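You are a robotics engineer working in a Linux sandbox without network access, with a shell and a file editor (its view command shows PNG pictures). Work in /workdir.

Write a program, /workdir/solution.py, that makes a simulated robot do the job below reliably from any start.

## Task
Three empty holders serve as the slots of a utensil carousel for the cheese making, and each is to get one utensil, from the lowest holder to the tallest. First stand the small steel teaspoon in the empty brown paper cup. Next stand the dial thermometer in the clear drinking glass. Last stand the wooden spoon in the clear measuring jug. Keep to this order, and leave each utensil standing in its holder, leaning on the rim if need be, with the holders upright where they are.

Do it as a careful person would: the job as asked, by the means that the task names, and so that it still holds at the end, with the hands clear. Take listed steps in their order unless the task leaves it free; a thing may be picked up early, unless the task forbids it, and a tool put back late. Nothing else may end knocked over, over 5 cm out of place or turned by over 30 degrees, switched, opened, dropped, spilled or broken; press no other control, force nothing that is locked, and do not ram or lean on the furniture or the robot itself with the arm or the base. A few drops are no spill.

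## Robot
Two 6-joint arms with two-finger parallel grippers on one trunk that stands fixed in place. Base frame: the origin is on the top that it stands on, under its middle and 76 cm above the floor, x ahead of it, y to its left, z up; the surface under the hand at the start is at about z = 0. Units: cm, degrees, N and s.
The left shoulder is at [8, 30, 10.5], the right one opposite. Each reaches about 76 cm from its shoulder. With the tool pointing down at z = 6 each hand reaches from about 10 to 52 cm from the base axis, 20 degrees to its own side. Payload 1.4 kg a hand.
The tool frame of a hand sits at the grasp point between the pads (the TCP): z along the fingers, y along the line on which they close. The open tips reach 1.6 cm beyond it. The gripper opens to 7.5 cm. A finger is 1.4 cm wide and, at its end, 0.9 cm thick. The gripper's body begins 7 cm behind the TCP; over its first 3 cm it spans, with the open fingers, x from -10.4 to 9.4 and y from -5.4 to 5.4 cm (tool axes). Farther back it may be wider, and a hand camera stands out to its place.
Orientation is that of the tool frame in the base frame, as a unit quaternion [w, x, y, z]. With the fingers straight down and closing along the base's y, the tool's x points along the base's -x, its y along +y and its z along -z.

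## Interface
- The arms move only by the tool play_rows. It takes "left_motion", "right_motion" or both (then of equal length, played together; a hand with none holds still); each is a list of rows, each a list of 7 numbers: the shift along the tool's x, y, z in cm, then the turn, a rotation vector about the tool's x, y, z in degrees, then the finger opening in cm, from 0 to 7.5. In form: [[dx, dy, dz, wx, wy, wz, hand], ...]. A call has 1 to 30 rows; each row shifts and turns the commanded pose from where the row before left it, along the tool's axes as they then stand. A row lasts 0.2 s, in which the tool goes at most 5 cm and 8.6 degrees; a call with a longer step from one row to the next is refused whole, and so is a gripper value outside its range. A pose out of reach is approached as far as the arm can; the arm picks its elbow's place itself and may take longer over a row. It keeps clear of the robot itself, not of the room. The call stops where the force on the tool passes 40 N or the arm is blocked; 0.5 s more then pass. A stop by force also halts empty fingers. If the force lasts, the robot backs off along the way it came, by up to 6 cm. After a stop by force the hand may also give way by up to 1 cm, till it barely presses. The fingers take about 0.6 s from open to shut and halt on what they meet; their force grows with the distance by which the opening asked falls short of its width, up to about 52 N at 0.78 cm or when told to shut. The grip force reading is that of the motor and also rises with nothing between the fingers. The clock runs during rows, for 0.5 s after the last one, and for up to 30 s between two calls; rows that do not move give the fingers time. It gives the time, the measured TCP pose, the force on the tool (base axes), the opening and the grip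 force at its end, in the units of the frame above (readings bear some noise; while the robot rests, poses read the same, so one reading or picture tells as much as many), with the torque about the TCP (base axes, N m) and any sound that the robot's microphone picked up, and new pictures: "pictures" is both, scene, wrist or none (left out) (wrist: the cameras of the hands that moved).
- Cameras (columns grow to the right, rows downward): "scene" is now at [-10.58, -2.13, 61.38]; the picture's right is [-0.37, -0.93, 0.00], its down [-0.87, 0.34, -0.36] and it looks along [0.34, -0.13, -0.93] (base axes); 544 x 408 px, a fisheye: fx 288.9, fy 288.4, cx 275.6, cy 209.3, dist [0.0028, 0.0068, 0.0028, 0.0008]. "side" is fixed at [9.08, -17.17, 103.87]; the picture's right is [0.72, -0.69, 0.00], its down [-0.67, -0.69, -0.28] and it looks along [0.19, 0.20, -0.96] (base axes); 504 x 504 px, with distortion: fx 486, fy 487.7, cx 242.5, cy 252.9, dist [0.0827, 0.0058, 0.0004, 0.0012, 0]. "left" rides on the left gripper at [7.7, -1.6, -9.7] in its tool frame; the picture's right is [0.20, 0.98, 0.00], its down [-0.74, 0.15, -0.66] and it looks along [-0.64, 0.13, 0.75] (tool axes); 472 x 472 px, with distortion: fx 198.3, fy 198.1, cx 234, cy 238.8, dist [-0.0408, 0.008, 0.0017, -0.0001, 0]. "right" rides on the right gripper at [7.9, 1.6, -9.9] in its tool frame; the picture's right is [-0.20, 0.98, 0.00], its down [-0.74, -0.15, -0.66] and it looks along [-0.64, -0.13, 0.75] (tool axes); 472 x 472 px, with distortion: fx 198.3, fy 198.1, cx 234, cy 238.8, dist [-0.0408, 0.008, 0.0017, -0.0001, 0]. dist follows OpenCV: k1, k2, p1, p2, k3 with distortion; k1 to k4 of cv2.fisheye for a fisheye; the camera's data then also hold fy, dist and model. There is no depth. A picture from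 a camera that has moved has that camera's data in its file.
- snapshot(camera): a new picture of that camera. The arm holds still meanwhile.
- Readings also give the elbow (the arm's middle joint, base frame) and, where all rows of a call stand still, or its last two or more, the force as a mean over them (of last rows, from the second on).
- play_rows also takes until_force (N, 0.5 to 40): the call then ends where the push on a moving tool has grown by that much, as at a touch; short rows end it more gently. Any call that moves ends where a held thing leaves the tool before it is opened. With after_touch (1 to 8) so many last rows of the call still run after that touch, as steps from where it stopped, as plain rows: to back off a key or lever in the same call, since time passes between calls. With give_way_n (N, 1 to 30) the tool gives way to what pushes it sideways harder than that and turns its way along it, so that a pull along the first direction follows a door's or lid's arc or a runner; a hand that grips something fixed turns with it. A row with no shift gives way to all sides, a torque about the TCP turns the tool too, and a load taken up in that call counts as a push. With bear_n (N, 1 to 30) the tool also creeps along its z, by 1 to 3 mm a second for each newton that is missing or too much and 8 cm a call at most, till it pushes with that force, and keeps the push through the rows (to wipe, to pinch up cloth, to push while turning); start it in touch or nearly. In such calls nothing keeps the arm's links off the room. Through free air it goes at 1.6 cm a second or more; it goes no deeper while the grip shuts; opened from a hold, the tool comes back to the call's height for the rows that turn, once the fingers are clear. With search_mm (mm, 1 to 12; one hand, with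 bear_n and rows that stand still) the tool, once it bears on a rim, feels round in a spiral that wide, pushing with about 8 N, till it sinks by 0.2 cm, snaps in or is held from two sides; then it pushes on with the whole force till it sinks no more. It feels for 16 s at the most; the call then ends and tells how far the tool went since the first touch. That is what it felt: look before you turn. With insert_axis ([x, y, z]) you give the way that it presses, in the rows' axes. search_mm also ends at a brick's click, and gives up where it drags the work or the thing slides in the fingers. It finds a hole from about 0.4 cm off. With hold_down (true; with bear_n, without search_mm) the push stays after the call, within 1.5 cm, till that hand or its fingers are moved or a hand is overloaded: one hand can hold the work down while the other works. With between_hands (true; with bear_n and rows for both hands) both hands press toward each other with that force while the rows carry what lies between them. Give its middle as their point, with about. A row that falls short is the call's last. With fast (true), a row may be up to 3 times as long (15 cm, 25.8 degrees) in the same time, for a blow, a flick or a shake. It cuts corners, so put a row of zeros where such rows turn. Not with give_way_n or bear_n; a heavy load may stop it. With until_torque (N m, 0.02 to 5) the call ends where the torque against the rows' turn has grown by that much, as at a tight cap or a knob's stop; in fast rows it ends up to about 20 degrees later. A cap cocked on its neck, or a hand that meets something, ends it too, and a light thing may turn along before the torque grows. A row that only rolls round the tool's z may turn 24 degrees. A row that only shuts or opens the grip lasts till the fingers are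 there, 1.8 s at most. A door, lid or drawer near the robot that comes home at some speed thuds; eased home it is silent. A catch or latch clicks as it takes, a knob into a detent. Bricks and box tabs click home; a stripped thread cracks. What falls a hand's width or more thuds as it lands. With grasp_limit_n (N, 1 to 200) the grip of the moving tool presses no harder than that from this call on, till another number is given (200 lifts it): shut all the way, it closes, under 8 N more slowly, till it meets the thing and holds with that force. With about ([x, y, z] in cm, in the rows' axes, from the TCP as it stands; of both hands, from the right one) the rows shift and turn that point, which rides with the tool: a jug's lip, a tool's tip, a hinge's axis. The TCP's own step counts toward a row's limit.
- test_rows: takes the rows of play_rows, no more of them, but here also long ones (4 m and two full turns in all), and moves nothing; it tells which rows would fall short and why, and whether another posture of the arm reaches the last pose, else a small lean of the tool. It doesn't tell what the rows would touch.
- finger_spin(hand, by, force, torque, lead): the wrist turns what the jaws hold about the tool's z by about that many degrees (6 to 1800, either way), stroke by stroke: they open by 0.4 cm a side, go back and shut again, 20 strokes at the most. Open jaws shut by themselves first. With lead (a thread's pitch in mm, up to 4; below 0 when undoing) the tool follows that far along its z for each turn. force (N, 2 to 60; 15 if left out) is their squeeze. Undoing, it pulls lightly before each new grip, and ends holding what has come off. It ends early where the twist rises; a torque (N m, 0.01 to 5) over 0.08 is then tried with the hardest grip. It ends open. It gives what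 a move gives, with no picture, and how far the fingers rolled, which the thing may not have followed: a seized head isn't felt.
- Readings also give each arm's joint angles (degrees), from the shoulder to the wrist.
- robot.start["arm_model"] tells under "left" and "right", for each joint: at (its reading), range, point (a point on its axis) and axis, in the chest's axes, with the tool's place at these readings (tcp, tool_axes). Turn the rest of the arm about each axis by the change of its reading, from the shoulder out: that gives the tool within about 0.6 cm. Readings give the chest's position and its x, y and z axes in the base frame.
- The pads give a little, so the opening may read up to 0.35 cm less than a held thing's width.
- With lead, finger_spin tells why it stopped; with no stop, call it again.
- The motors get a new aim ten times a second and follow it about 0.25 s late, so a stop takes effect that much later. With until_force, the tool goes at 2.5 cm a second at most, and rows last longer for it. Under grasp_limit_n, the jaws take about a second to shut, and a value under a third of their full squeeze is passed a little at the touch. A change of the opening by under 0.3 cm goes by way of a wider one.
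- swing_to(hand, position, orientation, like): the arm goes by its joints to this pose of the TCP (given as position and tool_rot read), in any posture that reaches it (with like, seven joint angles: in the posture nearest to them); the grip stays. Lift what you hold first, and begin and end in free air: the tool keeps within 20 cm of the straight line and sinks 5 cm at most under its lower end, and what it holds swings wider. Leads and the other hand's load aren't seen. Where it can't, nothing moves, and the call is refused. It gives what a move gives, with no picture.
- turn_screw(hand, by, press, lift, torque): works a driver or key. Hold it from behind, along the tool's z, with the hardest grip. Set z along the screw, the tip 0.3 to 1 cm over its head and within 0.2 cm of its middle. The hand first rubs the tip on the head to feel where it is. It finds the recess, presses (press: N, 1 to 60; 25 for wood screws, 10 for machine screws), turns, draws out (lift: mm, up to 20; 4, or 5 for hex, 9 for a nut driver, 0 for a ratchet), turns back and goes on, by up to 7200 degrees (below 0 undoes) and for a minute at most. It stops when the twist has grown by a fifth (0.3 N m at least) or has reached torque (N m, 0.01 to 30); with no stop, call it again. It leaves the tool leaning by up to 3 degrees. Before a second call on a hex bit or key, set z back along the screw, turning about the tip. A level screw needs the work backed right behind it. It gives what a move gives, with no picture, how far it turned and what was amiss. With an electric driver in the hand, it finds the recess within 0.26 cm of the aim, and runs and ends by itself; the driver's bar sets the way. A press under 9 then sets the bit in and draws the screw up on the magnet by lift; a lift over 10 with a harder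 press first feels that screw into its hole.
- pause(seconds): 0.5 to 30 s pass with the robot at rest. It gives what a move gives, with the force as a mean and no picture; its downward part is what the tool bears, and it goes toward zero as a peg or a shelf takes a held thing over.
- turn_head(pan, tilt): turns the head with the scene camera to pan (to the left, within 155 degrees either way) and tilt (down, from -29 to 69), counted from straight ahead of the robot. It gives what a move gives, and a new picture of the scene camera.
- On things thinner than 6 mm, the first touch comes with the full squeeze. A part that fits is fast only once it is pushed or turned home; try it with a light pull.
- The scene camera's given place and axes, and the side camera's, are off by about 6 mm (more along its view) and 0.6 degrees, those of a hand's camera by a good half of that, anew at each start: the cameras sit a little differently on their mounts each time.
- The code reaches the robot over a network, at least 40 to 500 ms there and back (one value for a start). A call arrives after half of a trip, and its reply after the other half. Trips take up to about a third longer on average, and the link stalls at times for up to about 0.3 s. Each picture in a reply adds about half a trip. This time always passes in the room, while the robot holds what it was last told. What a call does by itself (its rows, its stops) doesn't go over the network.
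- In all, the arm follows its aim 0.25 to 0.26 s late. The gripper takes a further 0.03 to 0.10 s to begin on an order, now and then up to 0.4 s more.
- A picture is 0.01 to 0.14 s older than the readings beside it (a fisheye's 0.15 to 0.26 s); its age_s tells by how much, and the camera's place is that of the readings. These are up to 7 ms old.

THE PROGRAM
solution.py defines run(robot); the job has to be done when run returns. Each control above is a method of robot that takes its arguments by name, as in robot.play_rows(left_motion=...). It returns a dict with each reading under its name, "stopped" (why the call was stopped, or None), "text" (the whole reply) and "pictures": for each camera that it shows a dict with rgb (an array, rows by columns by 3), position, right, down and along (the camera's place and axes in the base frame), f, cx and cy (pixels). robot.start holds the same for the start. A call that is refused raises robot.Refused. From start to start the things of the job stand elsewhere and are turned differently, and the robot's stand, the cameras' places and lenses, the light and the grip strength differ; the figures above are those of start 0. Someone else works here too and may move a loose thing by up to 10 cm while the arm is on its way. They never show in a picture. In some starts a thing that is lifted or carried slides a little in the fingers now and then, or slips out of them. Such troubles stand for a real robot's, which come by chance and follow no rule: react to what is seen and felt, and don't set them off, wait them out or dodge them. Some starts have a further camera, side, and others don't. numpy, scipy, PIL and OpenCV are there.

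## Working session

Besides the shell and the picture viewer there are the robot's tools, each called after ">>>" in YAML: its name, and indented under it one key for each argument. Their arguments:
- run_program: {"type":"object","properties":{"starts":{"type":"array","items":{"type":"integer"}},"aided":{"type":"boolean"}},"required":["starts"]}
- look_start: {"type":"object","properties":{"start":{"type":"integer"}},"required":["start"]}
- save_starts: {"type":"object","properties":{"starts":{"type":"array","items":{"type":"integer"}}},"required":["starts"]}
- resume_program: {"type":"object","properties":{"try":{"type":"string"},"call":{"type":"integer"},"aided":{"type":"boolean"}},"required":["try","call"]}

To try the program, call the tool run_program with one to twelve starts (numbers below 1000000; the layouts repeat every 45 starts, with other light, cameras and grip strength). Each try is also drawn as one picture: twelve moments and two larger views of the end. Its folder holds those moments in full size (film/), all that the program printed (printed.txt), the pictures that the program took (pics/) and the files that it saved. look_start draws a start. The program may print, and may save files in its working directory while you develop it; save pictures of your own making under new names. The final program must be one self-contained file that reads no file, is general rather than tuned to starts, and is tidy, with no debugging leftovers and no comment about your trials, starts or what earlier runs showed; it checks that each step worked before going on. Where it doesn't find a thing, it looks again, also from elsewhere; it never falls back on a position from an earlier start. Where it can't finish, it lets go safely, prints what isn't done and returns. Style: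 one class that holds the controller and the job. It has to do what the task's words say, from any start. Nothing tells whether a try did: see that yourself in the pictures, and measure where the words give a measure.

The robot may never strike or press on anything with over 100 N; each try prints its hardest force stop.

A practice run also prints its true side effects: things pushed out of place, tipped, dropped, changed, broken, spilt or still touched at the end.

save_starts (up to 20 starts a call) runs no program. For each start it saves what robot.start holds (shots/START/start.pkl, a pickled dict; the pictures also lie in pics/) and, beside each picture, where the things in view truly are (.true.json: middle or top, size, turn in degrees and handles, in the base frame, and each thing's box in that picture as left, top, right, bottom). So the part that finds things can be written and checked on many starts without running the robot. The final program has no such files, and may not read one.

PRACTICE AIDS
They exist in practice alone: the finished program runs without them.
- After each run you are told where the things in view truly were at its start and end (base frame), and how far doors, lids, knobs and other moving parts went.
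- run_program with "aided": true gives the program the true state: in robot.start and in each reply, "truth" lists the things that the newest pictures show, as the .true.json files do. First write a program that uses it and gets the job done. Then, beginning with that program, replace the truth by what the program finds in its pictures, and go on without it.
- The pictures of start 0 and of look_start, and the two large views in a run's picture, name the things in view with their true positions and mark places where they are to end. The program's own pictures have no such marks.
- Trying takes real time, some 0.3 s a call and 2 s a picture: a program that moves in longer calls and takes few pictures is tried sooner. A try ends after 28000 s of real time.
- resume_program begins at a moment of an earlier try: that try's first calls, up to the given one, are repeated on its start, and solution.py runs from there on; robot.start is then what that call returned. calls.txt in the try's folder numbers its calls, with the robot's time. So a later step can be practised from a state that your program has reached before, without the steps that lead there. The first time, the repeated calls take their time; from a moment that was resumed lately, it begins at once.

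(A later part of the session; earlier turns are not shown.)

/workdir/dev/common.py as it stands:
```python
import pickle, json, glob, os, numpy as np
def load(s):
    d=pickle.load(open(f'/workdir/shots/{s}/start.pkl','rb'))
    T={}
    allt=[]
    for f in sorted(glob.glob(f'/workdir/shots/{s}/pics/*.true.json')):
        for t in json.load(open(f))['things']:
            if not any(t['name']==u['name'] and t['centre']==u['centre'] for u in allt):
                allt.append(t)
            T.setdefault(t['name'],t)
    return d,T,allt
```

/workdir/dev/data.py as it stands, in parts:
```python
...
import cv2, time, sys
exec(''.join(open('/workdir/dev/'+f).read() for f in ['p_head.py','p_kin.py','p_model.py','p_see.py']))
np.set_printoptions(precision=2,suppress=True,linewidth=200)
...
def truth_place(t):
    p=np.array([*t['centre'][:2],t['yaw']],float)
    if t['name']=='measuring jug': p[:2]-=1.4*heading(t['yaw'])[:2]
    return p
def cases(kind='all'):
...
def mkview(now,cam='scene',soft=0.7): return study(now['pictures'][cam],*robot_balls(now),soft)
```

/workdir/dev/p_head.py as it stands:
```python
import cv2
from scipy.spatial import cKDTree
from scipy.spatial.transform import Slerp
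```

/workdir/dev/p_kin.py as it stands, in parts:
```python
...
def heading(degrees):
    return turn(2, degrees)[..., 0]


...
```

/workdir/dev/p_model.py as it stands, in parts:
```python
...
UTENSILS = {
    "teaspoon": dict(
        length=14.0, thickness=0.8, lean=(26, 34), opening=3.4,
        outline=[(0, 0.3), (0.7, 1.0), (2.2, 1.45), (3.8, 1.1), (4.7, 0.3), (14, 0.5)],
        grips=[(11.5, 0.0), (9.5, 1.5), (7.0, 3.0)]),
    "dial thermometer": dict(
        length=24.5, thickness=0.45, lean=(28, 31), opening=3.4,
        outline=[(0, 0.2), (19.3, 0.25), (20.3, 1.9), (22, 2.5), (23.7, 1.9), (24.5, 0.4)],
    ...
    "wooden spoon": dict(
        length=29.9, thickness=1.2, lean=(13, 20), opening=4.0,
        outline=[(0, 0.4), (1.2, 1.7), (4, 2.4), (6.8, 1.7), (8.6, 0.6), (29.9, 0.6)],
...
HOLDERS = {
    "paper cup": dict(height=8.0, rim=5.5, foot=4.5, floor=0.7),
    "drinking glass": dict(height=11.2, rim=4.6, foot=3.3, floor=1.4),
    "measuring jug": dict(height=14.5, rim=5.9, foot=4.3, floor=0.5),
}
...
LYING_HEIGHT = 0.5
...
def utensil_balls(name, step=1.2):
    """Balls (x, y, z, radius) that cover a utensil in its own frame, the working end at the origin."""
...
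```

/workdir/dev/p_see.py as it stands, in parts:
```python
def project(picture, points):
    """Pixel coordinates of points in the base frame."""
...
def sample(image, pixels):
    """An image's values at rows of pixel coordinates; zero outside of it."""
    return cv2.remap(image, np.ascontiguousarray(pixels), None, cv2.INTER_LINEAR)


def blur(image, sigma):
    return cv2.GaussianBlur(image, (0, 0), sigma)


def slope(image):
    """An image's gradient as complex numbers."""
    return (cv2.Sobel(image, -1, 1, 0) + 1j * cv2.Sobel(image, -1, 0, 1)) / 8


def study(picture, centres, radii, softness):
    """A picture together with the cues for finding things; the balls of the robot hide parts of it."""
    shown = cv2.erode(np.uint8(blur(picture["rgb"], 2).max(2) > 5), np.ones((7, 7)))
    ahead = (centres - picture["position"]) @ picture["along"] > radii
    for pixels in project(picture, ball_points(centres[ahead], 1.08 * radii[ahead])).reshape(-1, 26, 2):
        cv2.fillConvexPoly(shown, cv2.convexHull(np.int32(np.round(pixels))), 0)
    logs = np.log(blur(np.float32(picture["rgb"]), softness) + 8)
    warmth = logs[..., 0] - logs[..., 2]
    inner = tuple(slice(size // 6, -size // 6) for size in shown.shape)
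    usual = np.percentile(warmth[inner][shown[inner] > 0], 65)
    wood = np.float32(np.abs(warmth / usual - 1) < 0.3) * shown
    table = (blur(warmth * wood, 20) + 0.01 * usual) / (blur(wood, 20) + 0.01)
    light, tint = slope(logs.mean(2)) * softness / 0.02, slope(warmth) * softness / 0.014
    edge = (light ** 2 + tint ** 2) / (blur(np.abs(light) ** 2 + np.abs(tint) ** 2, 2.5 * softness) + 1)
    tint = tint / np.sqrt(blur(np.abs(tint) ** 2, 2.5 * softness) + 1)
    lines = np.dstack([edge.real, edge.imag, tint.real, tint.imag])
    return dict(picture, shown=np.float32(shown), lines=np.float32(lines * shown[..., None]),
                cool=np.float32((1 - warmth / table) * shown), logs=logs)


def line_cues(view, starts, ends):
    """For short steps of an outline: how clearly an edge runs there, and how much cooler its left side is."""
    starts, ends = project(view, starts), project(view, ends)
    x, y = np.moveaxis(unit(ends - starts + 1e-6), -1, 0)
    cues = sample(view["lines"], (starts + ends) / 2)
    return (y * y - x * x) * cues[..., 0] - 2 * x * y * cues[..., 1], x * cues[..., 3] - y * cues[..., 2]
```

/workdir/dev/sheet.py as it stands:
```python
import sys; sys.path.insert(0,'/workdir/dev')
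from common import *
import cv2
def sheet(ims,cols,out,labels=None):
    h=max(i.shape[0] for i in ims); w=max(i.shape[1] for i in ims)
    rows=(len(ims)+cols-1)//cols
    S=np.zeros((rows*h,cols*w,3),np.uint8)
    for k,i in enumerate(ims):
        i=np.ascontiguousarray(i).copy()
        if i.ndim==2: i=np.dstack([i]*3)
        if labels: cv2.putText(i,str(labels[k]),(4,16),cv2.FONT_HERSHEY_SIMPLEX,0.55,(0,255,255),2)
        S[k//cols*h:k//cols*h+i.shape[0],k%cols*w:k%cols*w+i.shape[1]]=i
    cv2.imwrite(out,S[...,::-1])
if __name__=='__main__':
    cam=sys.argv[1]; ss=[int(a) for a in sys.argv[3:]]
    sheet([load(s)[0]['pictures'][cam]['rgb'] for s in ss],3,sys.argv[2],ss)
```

View /workdir/view/a.png

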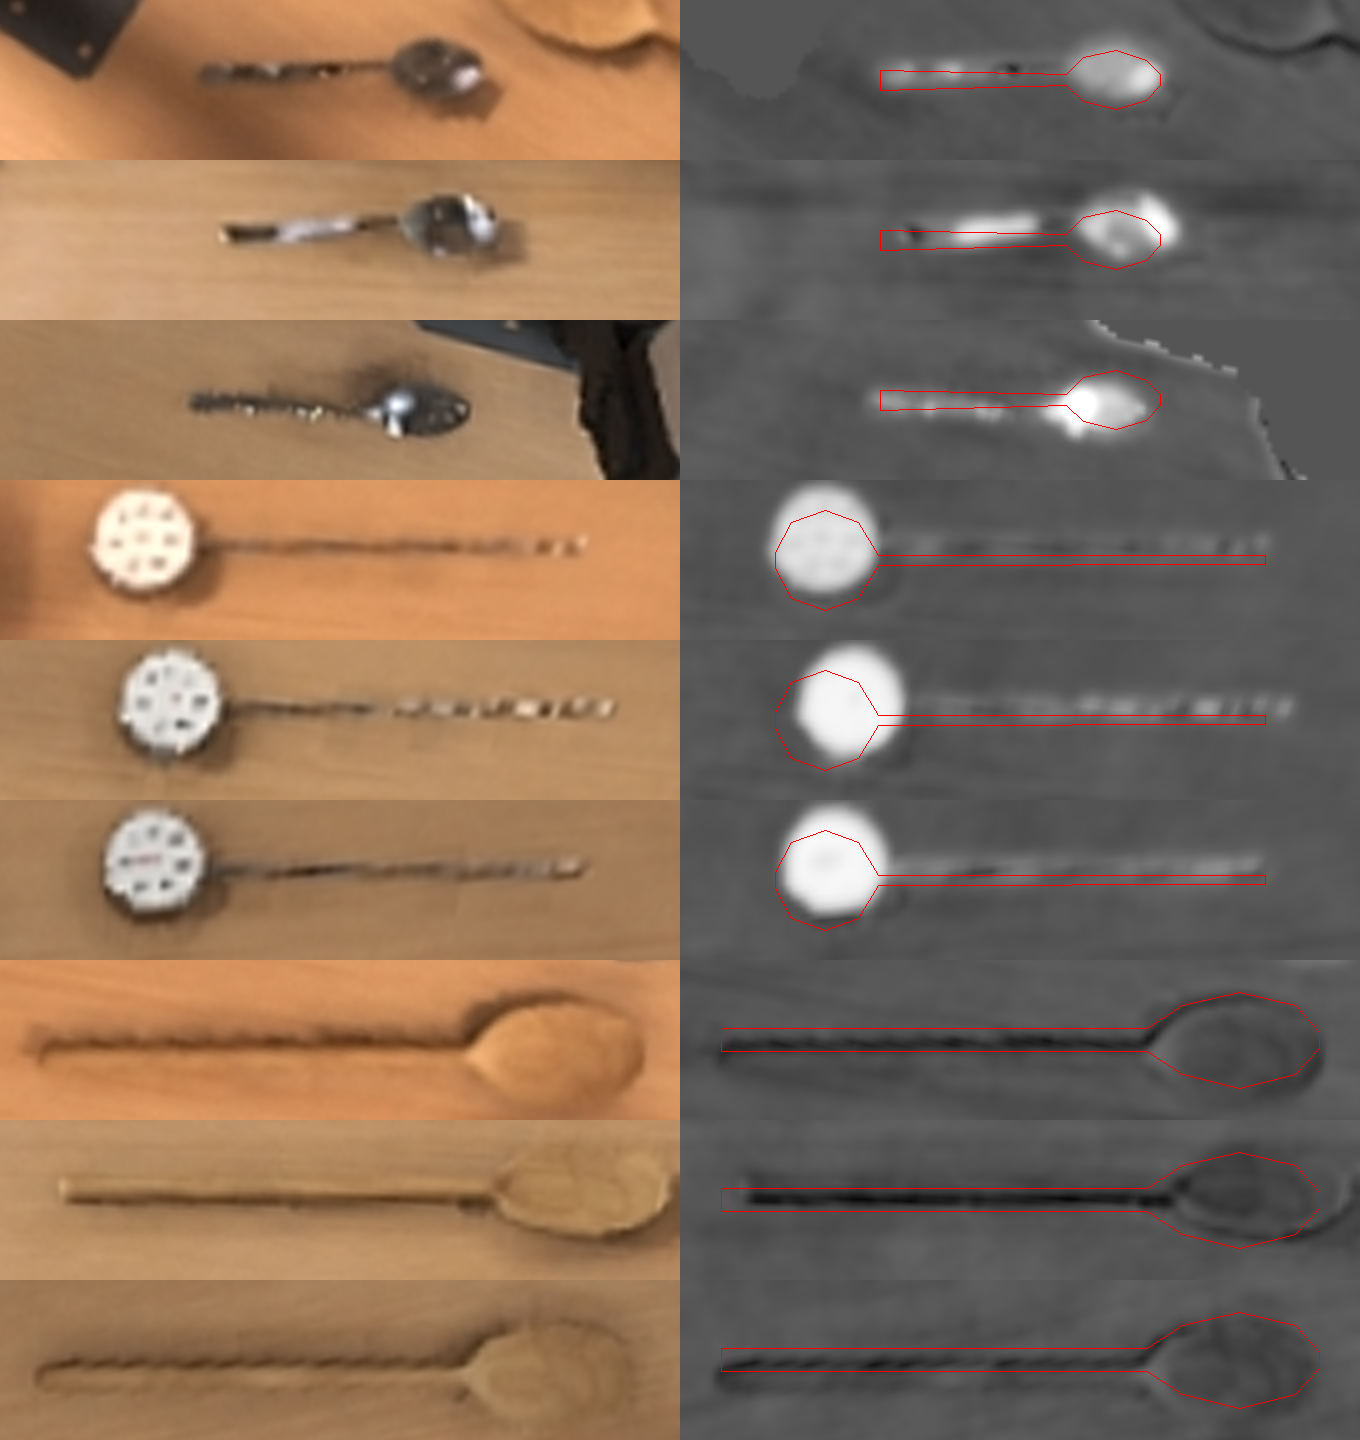

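```bash
cd /workdir/dev; cat > p_find.py <<'E'


def utensil_pattern(name):
    """Sample points of a lying utensil round its middle: (x, y, direction of the outline or None, weight)."""
    spec = UTENSILS[name]
    along, half = np.transpose(spec["outline"])
    side = spec["length"] / 2 - along + 1j * half
    corners = np.r_[side, side[::-1].conj(), side[0]]
    run = np.r_[0, np.cumsum(np.abs(np.diff(corners)))]
    loop = np.interp(np.linspace(0, run[-1], 65), run, corners)
    middles, steps = (loop[1:] + loop[:-1]) / 2, np.diff(loop)
    balls = utensil_balls(name, spec["length"] / 16)
    inside = spec["length"] / 2 + balls[:, 0] + 1j * balls[:, 1]
    around = (middles - 1.3j * steps / np.abs(steps))[::2]
    return middles, np.degrees(np.angle(steps)), inside, around


def match_utensil(view, name, window, yaws, step, W=None):
    """The best place (x, y, yaw) for a lying utensil within a window, and its score."""
    spec = UTENSILS[name]
    rim = int((spec["length"] / 2 + 2) / step) + 1
    xs, ys = (np.arange(low - rim * step, high + rim * step, step) for low, high in window)
    grid = np.stack(np.broadcast_arrays(xs[:, None], ys, LYING_HEIGHT + 0.2), -1)
    edge, cooler = np.moveaxis([line_cues(view, grid - 0.1 * d, grid + 0.1 * d) for d in heading(np.arange(12) * 15.0)], 1, 0)
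    outline = np.concatenate([W[0] * edge + W[1] * cooler, W[0] * edge - W[1] * cooler])
    cool = sample(view["cool"], project(view, grid))
    inner = W[2] * np.clip(cool, -0.15, 0.5)
    outer = -W[3] * np.clip(np.abs(cool) - 0.1, 0, 0.5)
    middles, angles, inside, around = utensil_pattern(name)
    best = np.full(np.subtract(grid.shape[:2], 2 * rim), -np.inf, np.float32)
    best_yaw = np.zeros_like(best)
    for yaw in yaws:
        total = np.zeros_like(best)
        for points, layers in ((middles, (outline[k] for k in np.int32(np.round((angles + yaw) / 15)) % 24)),
                               (inside, [inner] * len(inside)), (around, [outer] * len(around))):
            part = np.zeros_like(best)
            for cell, layer in zip(np.round(points * np.exp(1j * np.radians(yaw)) / step) + rim * (1 + 1j), layers):
                i, j = int(cell.real), int(cell.imag)
                part += layer[i:i + len(best), j:j + best.shape[1]]
            total += part / len(points)
        best_yaw[total > best] = yaw
        best = np.maximum(best, total)
    return best, best_yaw, xs[rim:-rim], ys[rim:-rim]
E
sed -i "s/'p_see.py'\]/'p_see.py','p_find.py']/" data.py
cat > ev1.py <<'E'
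from data import *
from multiprocessing import Pool
cv2.setNumThreads(1)
WW={'teaspoon':(1,0.5,1.5,3),'dial thermometer':(1,0.5,1.5,3),'wooden spoon':(1,-0.5,-2,3)}
def one(c):
    n,d,T=c; v=mkview(d); out=[]
    for name in UTENSILS:
        if name not in T: continue
        tp=truth_place(T[name]); L=UTENSILS[name]['length']
        P=np.r_[tp[:2],0.5]+np.linspace(-L/2,L/2,20)[:,None]*heading(tp[2]); vis=sample(v['shown'],project(v,P[None])).mean()
        t0=time.time(); B,Y,xs,ys=match_utensil(v,name,((0,58),(-62,70)),np.arange(0,360,2.0),0.3,WW[name])
        dist=np.hypot(xs[:,None]-tp[0],ys-tp[1]); dy=(Y-tp[2]+180)%360-180
        near=(dist<2.5)&(abs(dy)<8)
        far=(dist>L/2+1)|((abs(dy)>20))
        i=np.unravel_index(np.argmax(np.where(near,B,-9)),B.shape); k=np.unravel_index(np.argmax(np.where(far,B,-9)),B.shape)
        out.append((n,name,vis,B[i] if near.any() else -9,xs[i[0]]-tp[0],ys[i[1]]-tp[1],dy[i],B[k],xs[k[0]],ys[k[1]],dist[k],dy[k],time.time()-t0))
    return out
if __name__=='__main__':
    with Pool(2) as p: R=[r for o in p.imap(one,cases(sys.argv[1])) for r in o]
    pickle.dump(R,open('ev1.pkl','wb'))
    for name in UTENSILS:
        r=[x for x in R if x[1]==name]; A=np.array([x[2:] for x in r]); g=A[:,0]>0.95
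        print(name,len(r),g.sum(),'true',np.percentile(A[g,1],[0,5,50]),'false',np.percentile(A[:,5],[50,95,100]),'err mean',A[g,2:5].mean(0),'sd',A[g,2:5].std(0),'t',A[:,-1].mean().round(1))
        for x in sorted(r,key=lambda x:x[3]-x[7] if x[2]>0.6 else 9)[:5]: print('   ',x[0],np.array(x[2:-1]))
E
time python3 ev1.py all
```

```text
teaspoon 77 66 true [0.06 1.44 1.88] false [1.67 1.89 1.98] err mean [ 0.34  0.25 -0.15] sd [0.58 0.57 1.84] t 1.4
    s30 [  1.     0.06   0.5   -0.1    1.     1.    57.9   49.9   49.81 167.  ]
    s49 [  0.9    1.05  -0.7    1.1    6.     1.67  27.6   66.1   89.2  -86.  ]
    s21 [  0.7    0.93   1.4    0.5    4.     1.49  49.2   53.2   95.73 178.  ]
    s35 [   1.      1.42   -0.1     0.2     3.      1.85   26.1    63.7    73.27 -177.  ]
    s4 [  0.9    1.58   1.1    0.2    0.     1.87  27.9   68.8   91.91 -86.  ]
dial thermometer 77 72 true [1.12 1.52 1.78] false [1.27 1.54 1.68] err mean [ 0.58  0.36 -0.79] sd [0.69 0.56 1.5 ] t 1.5
    s42 [  0.8    1.04   1.1    0.3    0.     1.46  40.8   42.7    8.42 -72.  ]
    s53 [  1.     1.12   2.3   -0.7   -6.     1.37  35.1   42.7   43.23 -60.  ]
    08_1.2 [ 1.    1.53  1.1   1.1   0.    1.68 32.4  60.1  42.12  6.  ]
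    08_1.1 [ 1.    1.6   1.1   1.1   0.    1.63 32.4  59.8  41.82  8.  ]
    s49 [ 1.    1.55 -0.5   0.2  -4.    1.54 43.2  10.3  14.44 94.  ]
wooden spoon 77 65 true [0.95 1.03 1.32] false [1.05 1.29 1.39] err mean [-0.14  0.55 -0.18] sd [0.72 0.62 1.12] t 1.5
    s30 [   0.75    0.72   -1.     -0.3    -1.      0.73   39.6   -30.5    81.33 -123.  ]
    s12 [  1.     1.32  -1.8    1.7    2.     1.31  24.3   25.3    8.9  178.  ]
    s20 [   0.9     1.19   -0.2    -1.4    -2.      1.18   24.6    17.8     5.35 -180.  ]
    s37 [  1.     0.95  -1.3    1.4    0.     0.93  40.2  -14.6   29.49 -32.  ]
    s24 [   1.      1.36   -0.9     0.6     0.      1.27   23.1    17.2     7.26 -180.  ]
real	2m56.513s
user	5m29.598s
sys	0m11.718s
```

```bash
cd /workdir/dev; cat > p_find.py <<'E'


def utensil_pattern(name):
    """Samples of a lying utensil as complex numbers round its middle, for its head and for its shaft.

    Each part has points on the outline, the outline's direction there, points inside and points around.
    """
    spec = UTENSILS[name]
    along, half = np.transpose(spec["outline"])
    side = spec["length"] / 2 - along + 1j * half
    corners = np.r_[side, side[::-1].conj(), side[0]]
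    run = np.r_[0, np.cumsum(np.abs(np.diff(corners)))]
    loop = np.interp(np.linspace(0, run[-1], 81), run, corners)
    outline, steps = (loop[1:] + loop[:-1]) / 2, np.diff(loop)
    balls = utensil_balls(name, spec["length"] / 16)
    inside = spec["length"] / 2 + balls[:, 0] + 1j * balls[:, 1]
    ends = np.outer((-1, 1), spec["length"] / 2 + np.array([1.2, 1.6, 2.0])).ravel()
    around = np.r_[(outline - 1.3j * steps / np.abs(steps))[::2], ends]
    split = spec["length"] / 2 - spec["neck"]
    return [(outline[keep(outline.real, split)], np.degrees(np.angle(steps))[keep(outline.real, split)],
             inside[keep(inside.real, split)], around[keep(around.real, split)]) for keep in (np.greater, np.less)]


def match_utensil(view, name, window, yaws, step, W=None):
    """The best place (x, y, yaw) for a lying utensil within a window, and its score."""
    spec = UTENSILS[name]
    rim = int((spec["length"] / 2 + 2.5) / step) + 1
    xs, ys = (np.arange(low - rim * step, high + rim * step, step) for low, high in window)
    grid = np.stack(np.broadcast_arrays(xs[:, None], ys, LYING_HEIGHT + 0.3), -1)
    edge, cooler = np.moveaxis([line_cues(view, grid - 0.1 * d, grid + 0.1 * d) for d in heading(np.arange(12) * 15.0)], 1, 0)
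    lines = np.concatenate([W[0] * edge + W[1] * cooler, W[0] * edge - W[1] * cooler])
    cool = sample(view["cool"], project(view, grid))
    inner = W[2] * np.clip(cool, -0.15, 0.5)
    outer = -W[3] * np.clip(np.abs(cool) - 0.1, 0, 0.5)
    rows, columns = np.subtract(cool.shape, 2 * rim)

    def mean(points, layers):
        total = np.zeros((rows, columns), np.float32)
        for cell, layer in zip(np.round(points / step) + rim * (1 + 1j), layers):
            total += layer[int(cell.real):int(cell.real) + rows, int(cell.imag):int(cell.imag) + columns]
        return total / len(points)

    best = np.full((rows, columns), -np.inf, np.float32)
    best_yaw = np.zeros_like(best)
    pattern = utensil_pattern(name)
    for yaw in yaws:
        spin = np.exp(1j * np.radians(yaw))
        one, other = (mean(outline * spin, (lines[k] for k in np.int32(np.round((angles + yaw) / 15)) % 24))
                      + mean(inside * spin, repeat(inner)) + mean(around * spin, repeat(outer))
                      for outline, angles, inside, around in pattern)
        total = (one + other) / 4 + np.minimum(one, other) / 2
        best_yaw[total > best] = yaw
        best = np.maximum(best, total)
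    return best, best_yaw, xs[rim:-rim], ys[rim:-rim]
E
sed -i '1i from itertools import repeat' p_head.py
sed -i 's/length=14.0, /length=14.0, neck=4.7, /; s/length=24.5, /length=24.5, neck=19.3, /; s/length=29.9, /length=29.9, neck=8.6, /' p_model.py
sed -i 's/(0,360,2.0),0.3/(0,360,3.0),0.35/' ev1.py
time python3 ev1.py all
cat > show.py <<'E'
from data import *
from sheet import sheet
want=sys.argv[1:]; ims=[]; lab=[]
for n,d,T in cases():
    if n in want:
        im=d['pictures']['scene']['rgb'].copy()
        for name in list(UTENSILS)+list(HOLDERS):
            if name in T: cv2.circle(im,tuple(int(x) for x in project(d['pictures']['scene'],[*T[name]['centre'][:2],0])),2,(0,255,0),-1)
        ims.append(im); lab.append(n)
sheet(ims,3,'/workdir/view/a.png',lab)
E
python3 show.py s30 s53 s49 s37 s42 s35
```

```text
teaspoon 77 66 true [-0.21  1.23  1.7 ] false [1.38 1.62 1.69] err mean [0.31 0.29 0.17] sd [0.57 0.56 2.35] t 1.1
    s30 [  1.    -0.21   0.5    0.1    2.     0.94  34.65 -31.55  50.57  44.  ]
    s35 [   1.      1.23    0.05    0.3     2.      1.59   26.25   63.65   73.24 -178.  ]
    s49 [  0.9    0.96  -0.3    1.25   5.     1.31  27.65  62.6   85.74 -88.  ]
    s21 [  0.7    0.87   1.4    0.65   5.     1.17  56.7   -4.6   48.73 155.  ]
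    s14 [  1.     0.96   0.85   0.05   4.     1.19  37.8   57.7   76.55 -26.  ]
dial thermometer 77 72 true [1.05 1.41 1.61] false [1.1  1.37 1.4 ] err mean [ 0.48  0.34 -0.5 ] sd [0.7  0.59 1.32] t 1.1
    s42 [  0.8    0.69   0.7   -0.35   0.     1.    38.5   24.45  10.15 171.  ]
    s53 [  1.     1.05   2.45  -0.35   0.     1.07  34.65  43.    43.57 -57.  ]
    s49 [ 1.    1.45 -0.6   0.35 -3.    1.39 43.05 10.45 14.45 96.  ]
    s7 [  1.     1.42   0.3    0.95  -1.     1.23  47.25  19.2   18.53 128.  ]
    s54 [   1.      1.37    0.5     0.45    1.      1.16   40.95    3.1    16.45 -110.  ]
wooden spoon 77 65 true [0.76 0.83 1.08] false [0.7  0.85 0.9 ] err mean [ 0.    0.51 -0.46] sd [0.73 0.68 2.13] t 1.2
    s30 [   0.75    0.26    0.55    0.5     0.      0.49   39.2   -30.85   81.57 -123.  ]
    s19 [  0.95   0.86   0.35   0.15   4.     0.81  57.4    3.45  47.06 -86.  ]
    s44 [  1.     0.78   2.05   1.15  -2.     0.72  30.45  11.15  26.69 118.  ]
    s37 [  1.     0.87  -0.7    0.45   1.     0.8   40.25 -14.4   29.38 -32.  ]
    08_4.0 [  1.     0.76   0.15   2.35   0.     0.69  24.5   11.15   5.   -21.  ]
real	2m16.111s
user	4m11.052s
sys	0m5.769s
```

View /workdir/view/a.png

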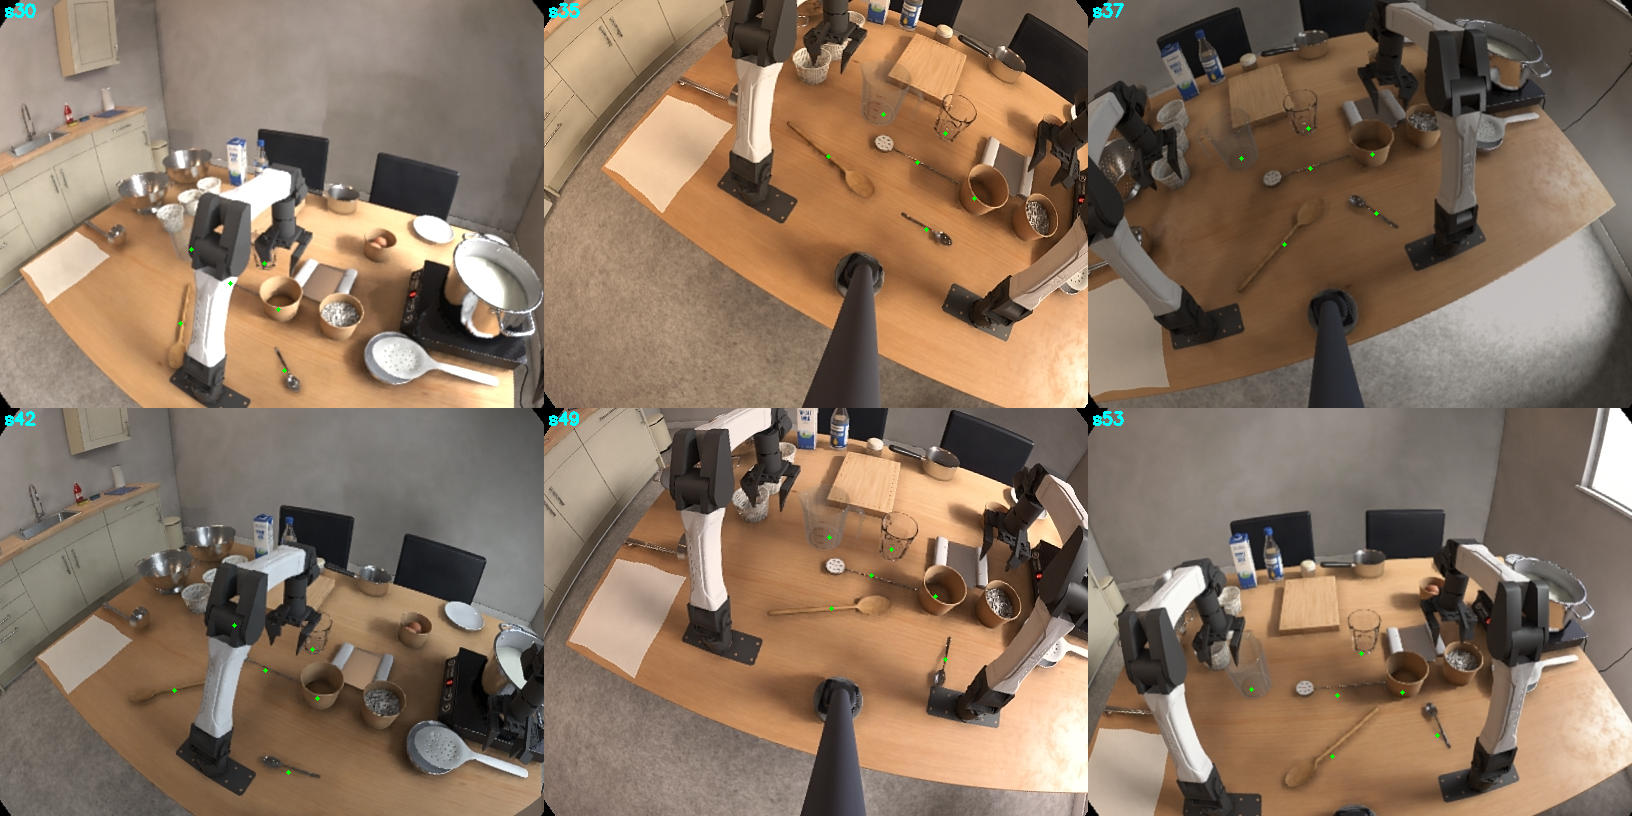

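>>> save_starts:
  starts: [60,61,62,63,64,65,66,67,68,69,70,71,72,73,74,75,76,77,78,79]

```text
shots/60: start.pkl, pics/000_scene.true.json, pics/000_right.true.json, pics/000_left.true.json, pics/000_side.true.json
shots/61: start.pkl, pics/000_scene.true.json, pics/000_right.true.json, pics/000_left.true.json, pics/000_side.true.json
shots/62: start.pkl, pics/000_scene.true.json, pics/000_right.true.json, pics/000_left.true.json, pics/000_side.true.json
shots/63: start.pkl, pics/000_scene.true.json, pics/000_right.true.json, pics/000_left.true.json, pics/000_side.true.json
shots/64: start.pkl, pics/000_scene.true.json, pics/000_right.true.json, pics/000_left.true.json, pics/000_side.true.json
shots/65: start.pkl, pics/000_scene.true.json, pics/000_right.true.json, pics/000_left.true.json, pics/000_side.true.json
shots/66: start.pkl, pics/000_scene.true.json, pics/000_right.true.json, pics/000_left.true.json, pics/000_side.true.json
shots/67: start.pkl, pics/000_scene.true.json, pics/000_right.true.json, pics/000_left.true.json, pics/000_side.true.json
shots/68: start.pkl, pics/000_scene.true.json, pics/000_right.true.json, pics/000_left.true.json, pics/000_side.true.json
shots/69: start.pkl, pics/000_scene.true.json, pics/000_right.true.json, pics/000_left.true.json, pics/000_side.true.json
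shots/70: start.pkl, pics/000_scene.true.json, pics/000_right.true.json, pics/000_left.true.json, pics/000_side.true.json
shots/71: start.pkl, pics/000_scene.true.json, pics/000_right.true.json, pics/000_left.true.json, pics/000_side.true.json
shots/72: start.pkl, pics/000_scene.true.json, pics/000_right.true.json, pics/000_left.true.json, pics/000_side.true.json
shots/73: start.pkl, pics/000_scene.true.json, pics/000_right.true.json, pics/000_left.true.json, pics/000_side.true.json
shots/74: start.pkl, pics/000_scene.true.json, pics/000_right.true.json, pics/000_left.true.json, pics/000_side.true.json
shots/75: start.pkl, pics/000_scene.true.json, pics/000_right.true.json, pics/000_left.true.json, pics/000_side.true.json
shots/76: start.pkl, pics/000_scene.true.json, pics/000_right.true.json, pics/000_left.true.json, pics/000_side.true.json
shots/77: start.pkl, pics/000_scene.true.json, pics/000_right.true.json, pics/000_left.true.json, pics/000_side.true.json
shots/78: start.pkl, pics/000_scene.true.json, pics/000_right.true.json, pics/000_left.true.json, pics/000_side.true.json
shots/79: start.pkl, pics/000_scene.true.json, pics/000_right.true.json, pics/000_left.true.json, pics/000_side.true.json
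```

>>> save_starts:
  starts: [80,81,82,83,84,85,86,87,88,89,90,91,92,93,94,95,96,97,98,99]

```text
shots/80: start.pkl, pics/000_scene.true.json, pics/000_right.true.json, pics/000_left.true.json, pics/000_side.true.json
shots/81: start.pkl, pics/000_scene.true.json, pics/000_right.true.json, pics/000_left.true.json, pics/000_side.true.json
shots/82: start.pkl, pics/000_scene.true.json, pics/000_right.true.json, pics/000_left.true.json, pics/000_side.true.json
shots/83: start.pkl, pics/000_scene.true.json, pics/000_right.true.json, pics/000_left.true.json, pics/000_side.true.json
shots/84: start.pkl, pics/000_scene.true.json, pics/000_right.true.json, pics/000_left.true.json, pics/000_side.true.json
shots/85: start.pkl, pics/000_scene.true.json, pics/000_right.true.json, pics/000_left.true.json, pics/000_side.true.json
shots/86: start.pkl, pics/000_scene.true.json, pics/000_right.true.json, pics/000_left.true.json, pics/000_side.true.json
shots/87: start.pkl, pics/000_scene.true.json, pics/000_right.true.json, pics/000_left.true.json, pics/000_side.true.json
shots/88: start.pkl, pics/000_scene.true.json, pics/000_right.true.json, pics/000_left.true.json, pics/000_side.true.json
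shots/89: start.pkl, pics/000_scene.true.json, pics/000_right.true.json, pics/000_left.true.json, pics/000_side.true.json
shots/90: start.pkl, pics/000_scene.true.json, pics/000_right.true.json, pics/000_left.true.json, pics/000_side.true.json
shots/91: start.pkl, pics/000_scene.true.json, pics/000_right.true.json, pics/000_left.true.json, pics/000_side.true.json
shots/92: start.pkl, pics/000_scene.true.json, pics/000_right.true.json, pics/000_left.true.json, pics/000_side.true.json
shots/93: start.pkl, pics/000_scene.true.json, pics/000_right.true.json, pics/000_left.true.json, pics/000_side.true.json
shots/94: start.pkl, pics/000_scene.true.json, pics/000_right.true.json, pics/000_left.true.json, pics/000_side.true.json
shots/95: start.pkl, pics/000_scene.true.json, pics/000_right.true.json, pics/000_left.true.json, pics/000_side.true.json
shots/96: start.pkl, pics/000_scene.true.json, pics/000_right.true.json, pics/000_left.true.json, pics/000_side.true.json
shots/97: start.pkl, pics/000_scene.true.json, pics/000_right.true.json, pics/000_left.true.json, pics/000_side.true.json
shots/98: start.pkl, pics/000_scene.true.json, pics/000_right.true.json, pics/000_left.true.json, pics/000_side.true.json
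shots/99: start.pkl, pics/000_scene.true.json, pics/000_right.true.json, pics/000_left.true.json, pics/000_side.true.json
```

```bash
cd /workdir/dev; python3 - <<'E'
s=open('p_see.py').read()
s=s.replace('''    inner = tuple(slice(size // 6, -size // 6) for size in shown.shape)
    usual = np.percentile(warmth[inner][shown[inner] > 0], 65)
''','''    top = project(picture, table_grid(WORK_AREA, 1.0, 0.0))
    usual = np.percentile(sample(warmth, top)[sample(shown, top) > 0], 65)
''')
s=s.replace('''def blur(''','''def table_grid(window, step, height):
    """Points at one height over a window ((x from, x to), (y from, y to)), as rows and columns."""
    xs, ys = (np.arange(low, high, step) for low, high in window)
    return np.stack(np.broadcast_arrays(xs[:, None], ys, height), -1)


def blur(''')
s='\nWORK_AREA = ((0, 58), (-62, 72))\n'+s
open('p_see.py','w').write(s)
E
cat > cand.py <<'E'
from data import *
from ev1 import WW
from multiprocessing import Pool
def one(c):
    n,d,T=c; v=mkview(d); out={}
    for name in UTENSILS:
        if name not in T: continue
        tp=truth_place(T[name]); L=UTENSILS[name]['length']
        P=np.r_[tp[:2],0.5]+np.linspace(-L/2,L/2,20)[:,None]*heading(tp[2]); vis=sample(v['shown'],project(v,P[None])).mean()
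        B,Y,xs,ys=match_utensil(v,name,WORK_AREA,np.arange(0,360,3.0),0.35,WW[name])
        dist=np.hypot(xs[:,None]-tp[0],ys-tp[1]); dy=(Y-tp[2]+180)%360-180
        near=(dist<2.8)&(abs(dy)<8); far=(dist>L/2+1)|((abs(dy)>20))
        i=np.unravel_index(np.argmax(np.where(near,B,-9)),B.shape)
        pos=(xs[i[0]],ys[i[1]],Y[i]) if near.any() and vis>0.85 else None
        F=np.where(far,B,-9); neg=[]
        for k in range(40):
            i=np.unravel_index(np.argmax(F),B.shape); neg.append((xs[i[0]],ys[i[1]],Y[i])); F[max(i[0]-4,0):i[0]+5,max(i[1]-4,0):i[1]+5]=-9
        out[name]=pos,neg
    return n,out
if __name__=='__main__':
    with Pool(2) as p: pickle.dump(dict(p.imap(one,cases())),open('cand.pkl','wb'))
E
time python3 cand.py
```

```text
real	5m0.168s
user	7m3.186s
sys	0m14.627s
```

```bash
cd /workdir/dev; cat > feat.py <<'E'
from data import *
C=pickle.load(open('cand.pkl','rb'))
def extra(v):
    logs=v['logs']; shown=v['shown']; wood=np.float32(abs(v['cool'])<0.15)*shown
    rel=lambda a,s:(a-blur(a*wood,s)/(blur(wood,s)+1e-3))*shown
    light=rel(logs.mean(2),6); hue=rel(logs[...,1]-(logs[...,0]+logs[...,2])/2,10)
    e=np.abs(slope(logs.mean(2)))**2*(0.7/0.04)**2
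    return np.clip(light,-.5,.5),np.clip(hue,-.06,.06)*10,np.float32(e/(e+1)*shown)
def feats(v,X,name,places):
    places=np.array(places); spec=UTENSILS[name]; spin=np.exp(1j*np.radians(places[:,2]))[:,None]; c=(places[:,0]+1j*places[:,1])[:,None]
    W=lambda p:(lambda z:np.stack([z.real,z.imag,np.full(z.shape,0.8)],-1))(c+p*spin)
    S=lambda im,p:sample(np.float32(im),project(v,W(p)))
    F={}
    for tag,(o,a,i,ar) in zip('ht',utensil_pattern(name)):
        d=np.exp(1j*np.radians(a)); e,k=line_cues(v,W(o-0.1*d),W(o+0.1*d))
        F[tag+'edge']=e.mean(1); F[tag+'cooler']=k.mean(1)
        F[tag+'cool']=np.clip(S(v['cool'],i),-.3,.6).mean(1); F[tag+'light']=S(X[0],i).mean(1); F[tag+'hue']=S(X[1],i).mean(1)
        F[tag+'near']=np.clip(S(v['cool'],o-0.7j*d),0,.5).mean(1); F[tag+'far']=np.clip(abs(S(v['cool'],o-1.6j*d))-0.05,0,.5).mean(1)
        F[tag+'busy']=S(X[2],o-1.6j*d).mean(1)
        F[tag+'ends']=np.clip(S(v['cool'],ar[-3:]),0,.5).mean(1)
    return F
D={n:[] for n in UTENSILS}
for n,d,T in cases():
    v=mkview(d); X=extra(v)
    for name,(pos,neg) in C[n].items():
        pl=([pos] if pos else [])+neg; F=feats(v,X,name,pl); keys=list(F)
        for k,row in enumerate(np.array([F[x] for x in keys]).T): D[name].append((n,bool(pos) and k==0,pl[k],row))
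pickle.dump((keys,D),open('feat.pkl','wb'))
E
python3 feat.py; cat > fit.py <<'E'
import pickle,numpy as np,sys
from scipy.optimize import minimize
np.set_printoptions(precision=2,suppress=True,linewidth=220)
keys,D=pickle.load(open('feat.pkl','rb'))
def fit(name,use,show=True):
    X=np.array([r[3] for r in D[name]],float); y=np.array([r[1] for r in D[name]])
    M=np.array([[k in u for k in keys] for u in use],float).T; X=X@M
    sd=X.std(0); Z=np.c_[X/sd,np.ones(len(X))]; s=np.where(y,1,-1); wt=np.where(y,5,1)
    f=lambda w:(wt*np.maximum(1-s*(Z@w),0)**2).sum()+5*(w[:-1]**2).sum()
    r=minimize(f,np.zeros(Z.shape[1])); w=r.x; sc=Z@w
    print(name,'loss %.1f'%r.fun,'true',np.percentile(sc[y],[0,3,50]),'false',np.sort(sc[~y])[::-1][[0,3,10]],'b %.2f'%w[-1])
    print('    ',' '.join(f'{"+".join(u)}:{a:.1f}({b:.1f})' for u,a,b in zip(use,w[:-1]/sd,w)))
    if show:
        print('    low',[(D[name][i][0],round(sc[i],1)) for i in np.where(y)[0][np.argsort(sc[y])[:4]]],'high',[(D[name][i][0],np.round(D[name][i][2]).astype(int).tolist()) for i in np.where(~y)[0][np.argsort(-sc[~y])[:4]]])
if __name__=='__main__':
  for name in D:
    X=np.array([r[3] for r in D[name]]); y=np.array([r[1] for r in D[name]])
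    print(' '.join(f'{k}:{m:.2f}±{s:.2f}' for k,m,s in zip(keys,X[y].mean(0),X[y].std(0))))
    fit(name,[[k] for k in keys])
E
python3 fit.py
```

```text
hedge:0.97±0.17 hcooler:0.99±0.14 hcool:0.52±0.05 hlight:-0.23±0.08 hhue:-0.31±0.09 hnear:0.04±0.02 hfar:0.00±0.00 hbusy:0.21±0.07 hends:0.02±0.02 tedge:0.98±0.23 tcooler:0.57±0.34 tcool:0.23±0.11 tlight:-0.27±0.12 thue:-0.18±0.07 tnear:0.02±0.01 tfar:0.00±0.00 tbusy:0.11±0.04 tends:0.01±0.02
teaspoon loss 47.3 true [-0.52  0.57  2.07] false [ 0.3  -0.18 -0.35] b -4.95
     hedge:1.5(0.3) hcooler:0.2(0.0) hcool:2.3(0.4) hlight:-1.2(-0.3) hhue:-1.8(-0.2) hnear:-1.3(-0.1) hfar:-10.0(-0.8) hbusy:1.9(0.3) hends:-3.6(-0.6) tedge:2.2(0.5) tcooler:1.0(0.2) tcool:-0.2(-0.0) tlight:-1.8(-0.4) thue:-0.7(-0.1) tnear:-0.4(-0.0) tfar:-0.8(-0.1) tbusy:-2.2(-0.3) tends:-2.1(-0.4)
    low [('s49', np.float64(-0.5)), ('s14', np.float64(-0.2)), ('08_1.1', np.float64(0.3)), ('s94', np.float64(0.5))] high [('08_4.2', [15, 38, 108]), ('08_0.1', [16, -3, 234]), ('08_0.2', [16, -2, 237]), ('07_0.0', [16, -2, 237])]
hedge:0.74±0.17 hcooler:0.49±0.11 hcool:0.16±0.05 hlight:-0.05±0.04 hhue:-0.12±0.04 hnear:0.04±0.01 hfar:0.00±0.00 hbusy:0.12±0.05 hends:0.01±0.02 tedge:1.49±0.28 tcooler:1.18±0.13 tcool:0.59±0.05 tlight:0.42±0.05 thue:-0.24±0.06 tnear:0.07±0.04 tfar:0.00±0.00 tbusy:0.23±0.05 tends:0.01±0.01
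dial thermometer loss 17.8 true [0.52 0.69 2.17] false [-0.17 -0.44 -0.68] b -4.11
     hedge:1.6(0.5) hcooler:4.6(0.6) hcool:-0.1(-0.0) hlight:-3.7(-0.4) hhue:-4.8(-0.4) hnear:-2.2(-0.2) hfar:-7.4(-0.6) hbusy:-2.0(-0.2) hends:-1.8(-0.2) tedge:0.2(0.1) tcooler:0.9(0.4) tcool:0.6(0.1) tlight:2.4(0.5) thue:-0.9(-0.1) tnear:3.4(0.3) tfar:-3.5(-0.3) tbusy:-2.9(-0.3) tends:-2.4(-0.2)
    low [('s53', np.float64(0.5)), ('s71', np.float64(0.7)), ('08_1.1', np.float64(0.7)), ('s26', np.float64(0.7))] high [('s19', [25, 10, 174]), ('s37', [20, 7, 123]), ('s42', [16, 9, 276]), ('s87', [15, 9, 279])]
hedge:0.70±0.22 hcooler:-0.33±0.20 hcool:-0.08±0.02 hlight:-0.03±0.04 hhue:0.13±0.03 hnear:0.01±0.01 hfar:0.01±0.01 hbusy:0.22±0.06 hends:0.02±0.02 tedge:0.80±0.14 tcooler:-0.48±0.20 tcool:-0.14±0.06 tlight:-0.22±0.12 thue:0.13±0.07 tnear:0.01±0.01 tfar:0.00±0.00 tbusy:0.15±0.04 tends:0.01±0.01
wooden spoon loss 47.3 true [0.34 0.55 2.14] false [ 0.52  0.07 -0.16] b -8.45
     hedge:3.7(0.7) hcooler:-2.9(-0.5) hcool:3.6(0.2) hlight:2.7(0.3) hhue:12.2(0.7) hnear:-16.0(-0.5) hfar:-12.9(-0.6) hbusy:4.8(0.7) hends:-12.3(-0.5) tedge:5.1(0.8) tcooler:-1.1(-0.2) tcool:-5.7(-0.2) tlight:1.4(0.1) thue:1.2(0.1) tnear:-6.6(-0.1) tfar:-29.6(-0.8) tbusy:1.9(0.2) tends:-1.2(-0.1)
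    low [('s67', np.float64(0.3)), ('s4', np.float64(0.5)), ('s14', np.float64(0.5)), ('s89', np.float64(0.5))] high [('s89', [13, -8, 156]), ('08_0.2', [23, 19, 78]), ('s34', [29, 38, 249]), ('s69', [25, 13, 84])]
```

```bash
cd /workdir/dev; cat > t8.py <<'E'
from fit import *
b=lambda *a:[p+x for x in a for p in 'ht']
for name in D:
    for use in ([b('edge'),b('cooler'),b('cool'),b('hue'),b('light'),b('near'),b('far'),b('ends'),b('busy')],
                [b('edge'),b('cooler'),b('hue'),b('light'),b('far'),b('ends')],
                [b('edge'),b('cooler'),['hhue'],b('far'),b('ends')],
                [b('edge'),b('cooler'),b('hue'),b('far','ends')]):
        fit(name,use,False)
E
python3 t8.py | sed 's/h\([a-z]*\)+t[a-z]*/\1/g'
```

```text
teaspoon loss 60.4 true [-0.89  0.53  2.03] false [ 0.64  0.22 -0.28] b -4.74
     edge:2.1(0.6) cooler:0.6(0.2) cool:0.6(0.2) hue:-1.5(-0.3) light:-1.4(-0.6) near:-0.4(-0.1) far:-3.4(-0.6) ends:-3.5(-0.9) busy:0.1(0.0)
teaspoon loss 61.9 true [-0.85  0.55  2.05] false [ 0.71  0.28 -0.25] b -4.79
     edge:2.1(0.7) cooler:0.7(0.2) hue:-2.1(-0.4) light:-1.5(-0.6) far:-3.2(-0.5) ends:-3.9(-1.0)
teaspoon loss 83.4 true [-0.54  0.29  1.85] false [ 0.69  0.26 -0.06] b -4.88
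     edge:2.3(0.7) cooler:0.8(0.3) hhue:-3.8(-0.4) far:-7.3(-1.2) ends:-4.4(-1.2)
teaspoon loss 84.4 true [-0.73  0.31  1.79] false [ 0.49  0.18 -0.19] b -4.70
     edge:2.3(0.7) cooler:0.6(0.2) hue:-2.8(-0.5) far+ends:-5.2(-1.8)
dial thermometer loss 96.4 true [-0.81  0.29  1.48] false [ 0.1  -0.18 -0.4 ] b -6.03
     edge:0.9(0.4) cooler:4.0(1.5) cool:-0.9(-0.2) hue:-1.7(-0.2) light:-4.0(-1.0) near:5.7(1.0) far:-10.4(-1.5) ends:-2.2(-0.3) busy:-1.0(-0.2)
dial thermometer loss 115.4 true [-0.99  0.14  1.65] false [ 0.34 -0.06 -0.34] b -7.23
     edge:0.9(0.4) cooler:4.6(1.7) hue:-2.7(-0.3) light:-4.9(-1.2) far:-7.9(-1.2) ends:-2.0(-0.3)
dial thermometer loss 105.4 true [-0.58  0.05  1.64] false [ 0.67 -0.2  -0.34] b -5.43
     edge:0.5(0.2) cooler:2.8(1.0) hhue:-12.7(-1.0) far:-14.0(-2.1) ends:-2.2(-0.3)
dial thermometer loss 238.6 true [-2.55 -0.19  1.19] false [ 0.84 -0.04 -0.36] b -7.54
     edge:0.4(0.2) cooler:4.1(1.5) hue:-2.8(-0.4) far+ends:-3.9(-1.0)
wooden spoon loss 83.2 true [-0.04  0.23  1.99] false [0.61 0.25 0.02] b -7.97
     edge:4.6(1.1) cooler:-2.2(-0.5) cool:0.0(0.0) hue:3.8(0.3) light:1.7(0.2) near:-10.9(-0.4) far:-22.8(-1.4) ends:-4.3(-0.3) busy:3.6(0.7)
wooden spoon loss 104.0 true [-0.21  0.09  2.03] false [0.87 0.54 0.19] b -7.16
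     edge:5.1(1.2) cooler:-1.9(-0.4) hue:4.3(0.3) light:3.6(0.5) far:-23.0(-1.4) ends:-3.7(-0.2)
wooden spoon loss 86.4 true [-0.27  0.29  1.77] false [1.05 0.51 0.03] b -6.16
     edge:3.9(0.9) cooler:-1.5(-0.3) hhue:10.5(0.6) far:-27.1(-1.7) ends:-6.5(-0.4)
wooden spoon loss 151.9 true [-0.58  0.01  1.72] false [0.99 0.6  0.38] b -6.63
     edge:4.3(1.0) cooler:-1.1(-0.2) hue:5.3(0.4) far+ends:-11.3(-1.2)
```

```bash
cd /workdir/dev; cat > t9.py <<'E'
from fit import *
from collections import defaultdict
def rep(name,fn,tag):
    X=np.array([r[3] for r in D[name]],float); y=np.array([r[1] for r in D[name]]); F=dict(zip(keys,X.T)); sc=fn(F)
    by=defaultdict(lambda:[None,0])
    for r,s in zip(D[name],sc):
        if r[1]: by[r[0]][0]=s
        else: by[r[0]][1]=max(by[r[0]][1],s)
    ratio=sorted((round(t/f,2),k) for k,(t,f) in by.items() if t is not None)
    print(tag,name[:4],'true',np.percentile(sc[y],[0,3,50]),'false',np.sort(sc[~y])[::-1][[0,3,10]],[(float(a),b) for a,b in ratio[:3]],[(D[name][i][0],np.round(D[name][i][2]).astype(int).tolist()) for i in np.where(~y)[0][np.argsort(-sc[~y])[:3]]])
sat=lambda x,t:np.tanh(np.maximum(x/t,0)*1.5)
TY={'teaspoon':(.83,.41),'dial thermometer':(.28,.83),'wooden spoon':(-.21,-.27)}
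for name in D:
    s=np.sign(TY[name][0])
    for tag,kf,ke,kn in (('a',5,3,0),('b',10,3,0),('c',10,3,3),('d',20,3,0)):
        def fn(F):
            p=1
            for part,t in zip('ht',TY[name]):
                p=p*sat(F[part+'edge']+0.5*s*F[part+'cooler'],1.3)*sat(F[part+'cool']-F[part+'hue'],t)*np.exp(-kf*F[part+'far']-ke*F[part+'ends']-kn*F[part+'near'])
            return p
        rep(name,fn,tag)
E
python3 t9.py
```

```text
a teas true [0.   0.24 0.59] false [0.41 0.39 0.34] [(0.0, 's73'), (0.93, 's14'), (1.06, 's94')] [('s81', [30, 66, 87]), ('s34', [33, 71, 87]), ('s42', [45, 44, 12])]
b teas true [0.   0.24 0.58] false [0.39 0.34 0.26] [(0.0, 's73'), (0.91, 's14'), (1.25, 's62')] [('s42', [45, 44, 12]), ('s12', [13, 45, 213]), ('s81', [30, 66, 87])]
c teas true [0.   0.18 0.47] false [0.3  0.22 0.19] [(0.0, 's73'), (0.87, 's14'), (1.23, 's62')] [('s95', [14, 46, 219]), ('s81', [30, 66, 87]), ('s12', [51, 34, 21])]
d teas true [0.   0.23 0.56] false [0.35 0.27 0.23] [(0.0, 's73'), (0.87, 's14'), (1.26, 's62')] [('s42', [45, 44, 12]), ('s12', [13, 45, 213]), ('s95', [14, 46, 219])]
a dial true [0.23 0.3  0.6 ] false [0.29 0.25 0.22] [(1.3, 's26'), (1.84, 's79'), (1.85, 's71')] [('s97', [47, 19, 30]), ('08_1.1', [46, 9, 357]), ('s7', [47, 19, 30])]
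b dial true [0.22 0.29 0.59] false [0.23 0.21 0.19] [(1.41, 's26'), (1.73, 's79'), (1.81, 's71')] [('s22', [17, -9, 306]), ('s67', [17, -9, 306]), ('s12', [14, -12, 150])]
c dial true [0.15 0.21 0.41] false [0.2  0.18 0.15] [(1.28, 's79'), (1.37, 's26'), (1.7, 's71')] [('s22', [17, -9, 306]), ('s12', [14, -12, 150]), ('s87', [15, 9, 279])]
d dial true [0.2  0.26 0.55] false [0.22 0.2  0.18] [(1.3, 's26'), (1.55, 's79'), (1.67, 's71')] [('s22', [17, -9, 306]), ('s12', [14, -12, 150]), ('s67', [17, -9, 306])]
a wood true [0.   0.15 0.42] false [0.35 0.29 0.27] [(0.0, 's89'), (1.01, '08_4.2'), (1.03, 's80')] [('s80', [24, 23, 78]), ('07_3.0', [27, 21, 273]), ('s65', [24, 22, 291])]
b wood true [0.   0.15 0.41] false [0.31 0.26 0.24] [(0.0, 's89'), (1.03, '08_4.2'), (1.06, 's80')] [('s80', [24, 23, 78]), ('07_3.0', [27, 21, 273]), ('s16', [23, 15, 243])]
c wood true [0.   0.14 0.39] false [0.3  0.25 0.23] [(0.0, 's89'), (1.02, 's20'), (1.05, '08_4.2')] [('s80', [24, 23, 78]), ('07_3.0', [27, 21, 273]), ('s3', [27, 21, 273])]
d wood true [0.   0.13 0.39] false [0.25 0.23 0.21] [(0.0, 's89'), (0.71, 's20'), (1.0, 's67')] [('s80', [24, 23, 78]), ('s16', [23, 15, 243]), ('s57', [25, 19, 75])]
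```

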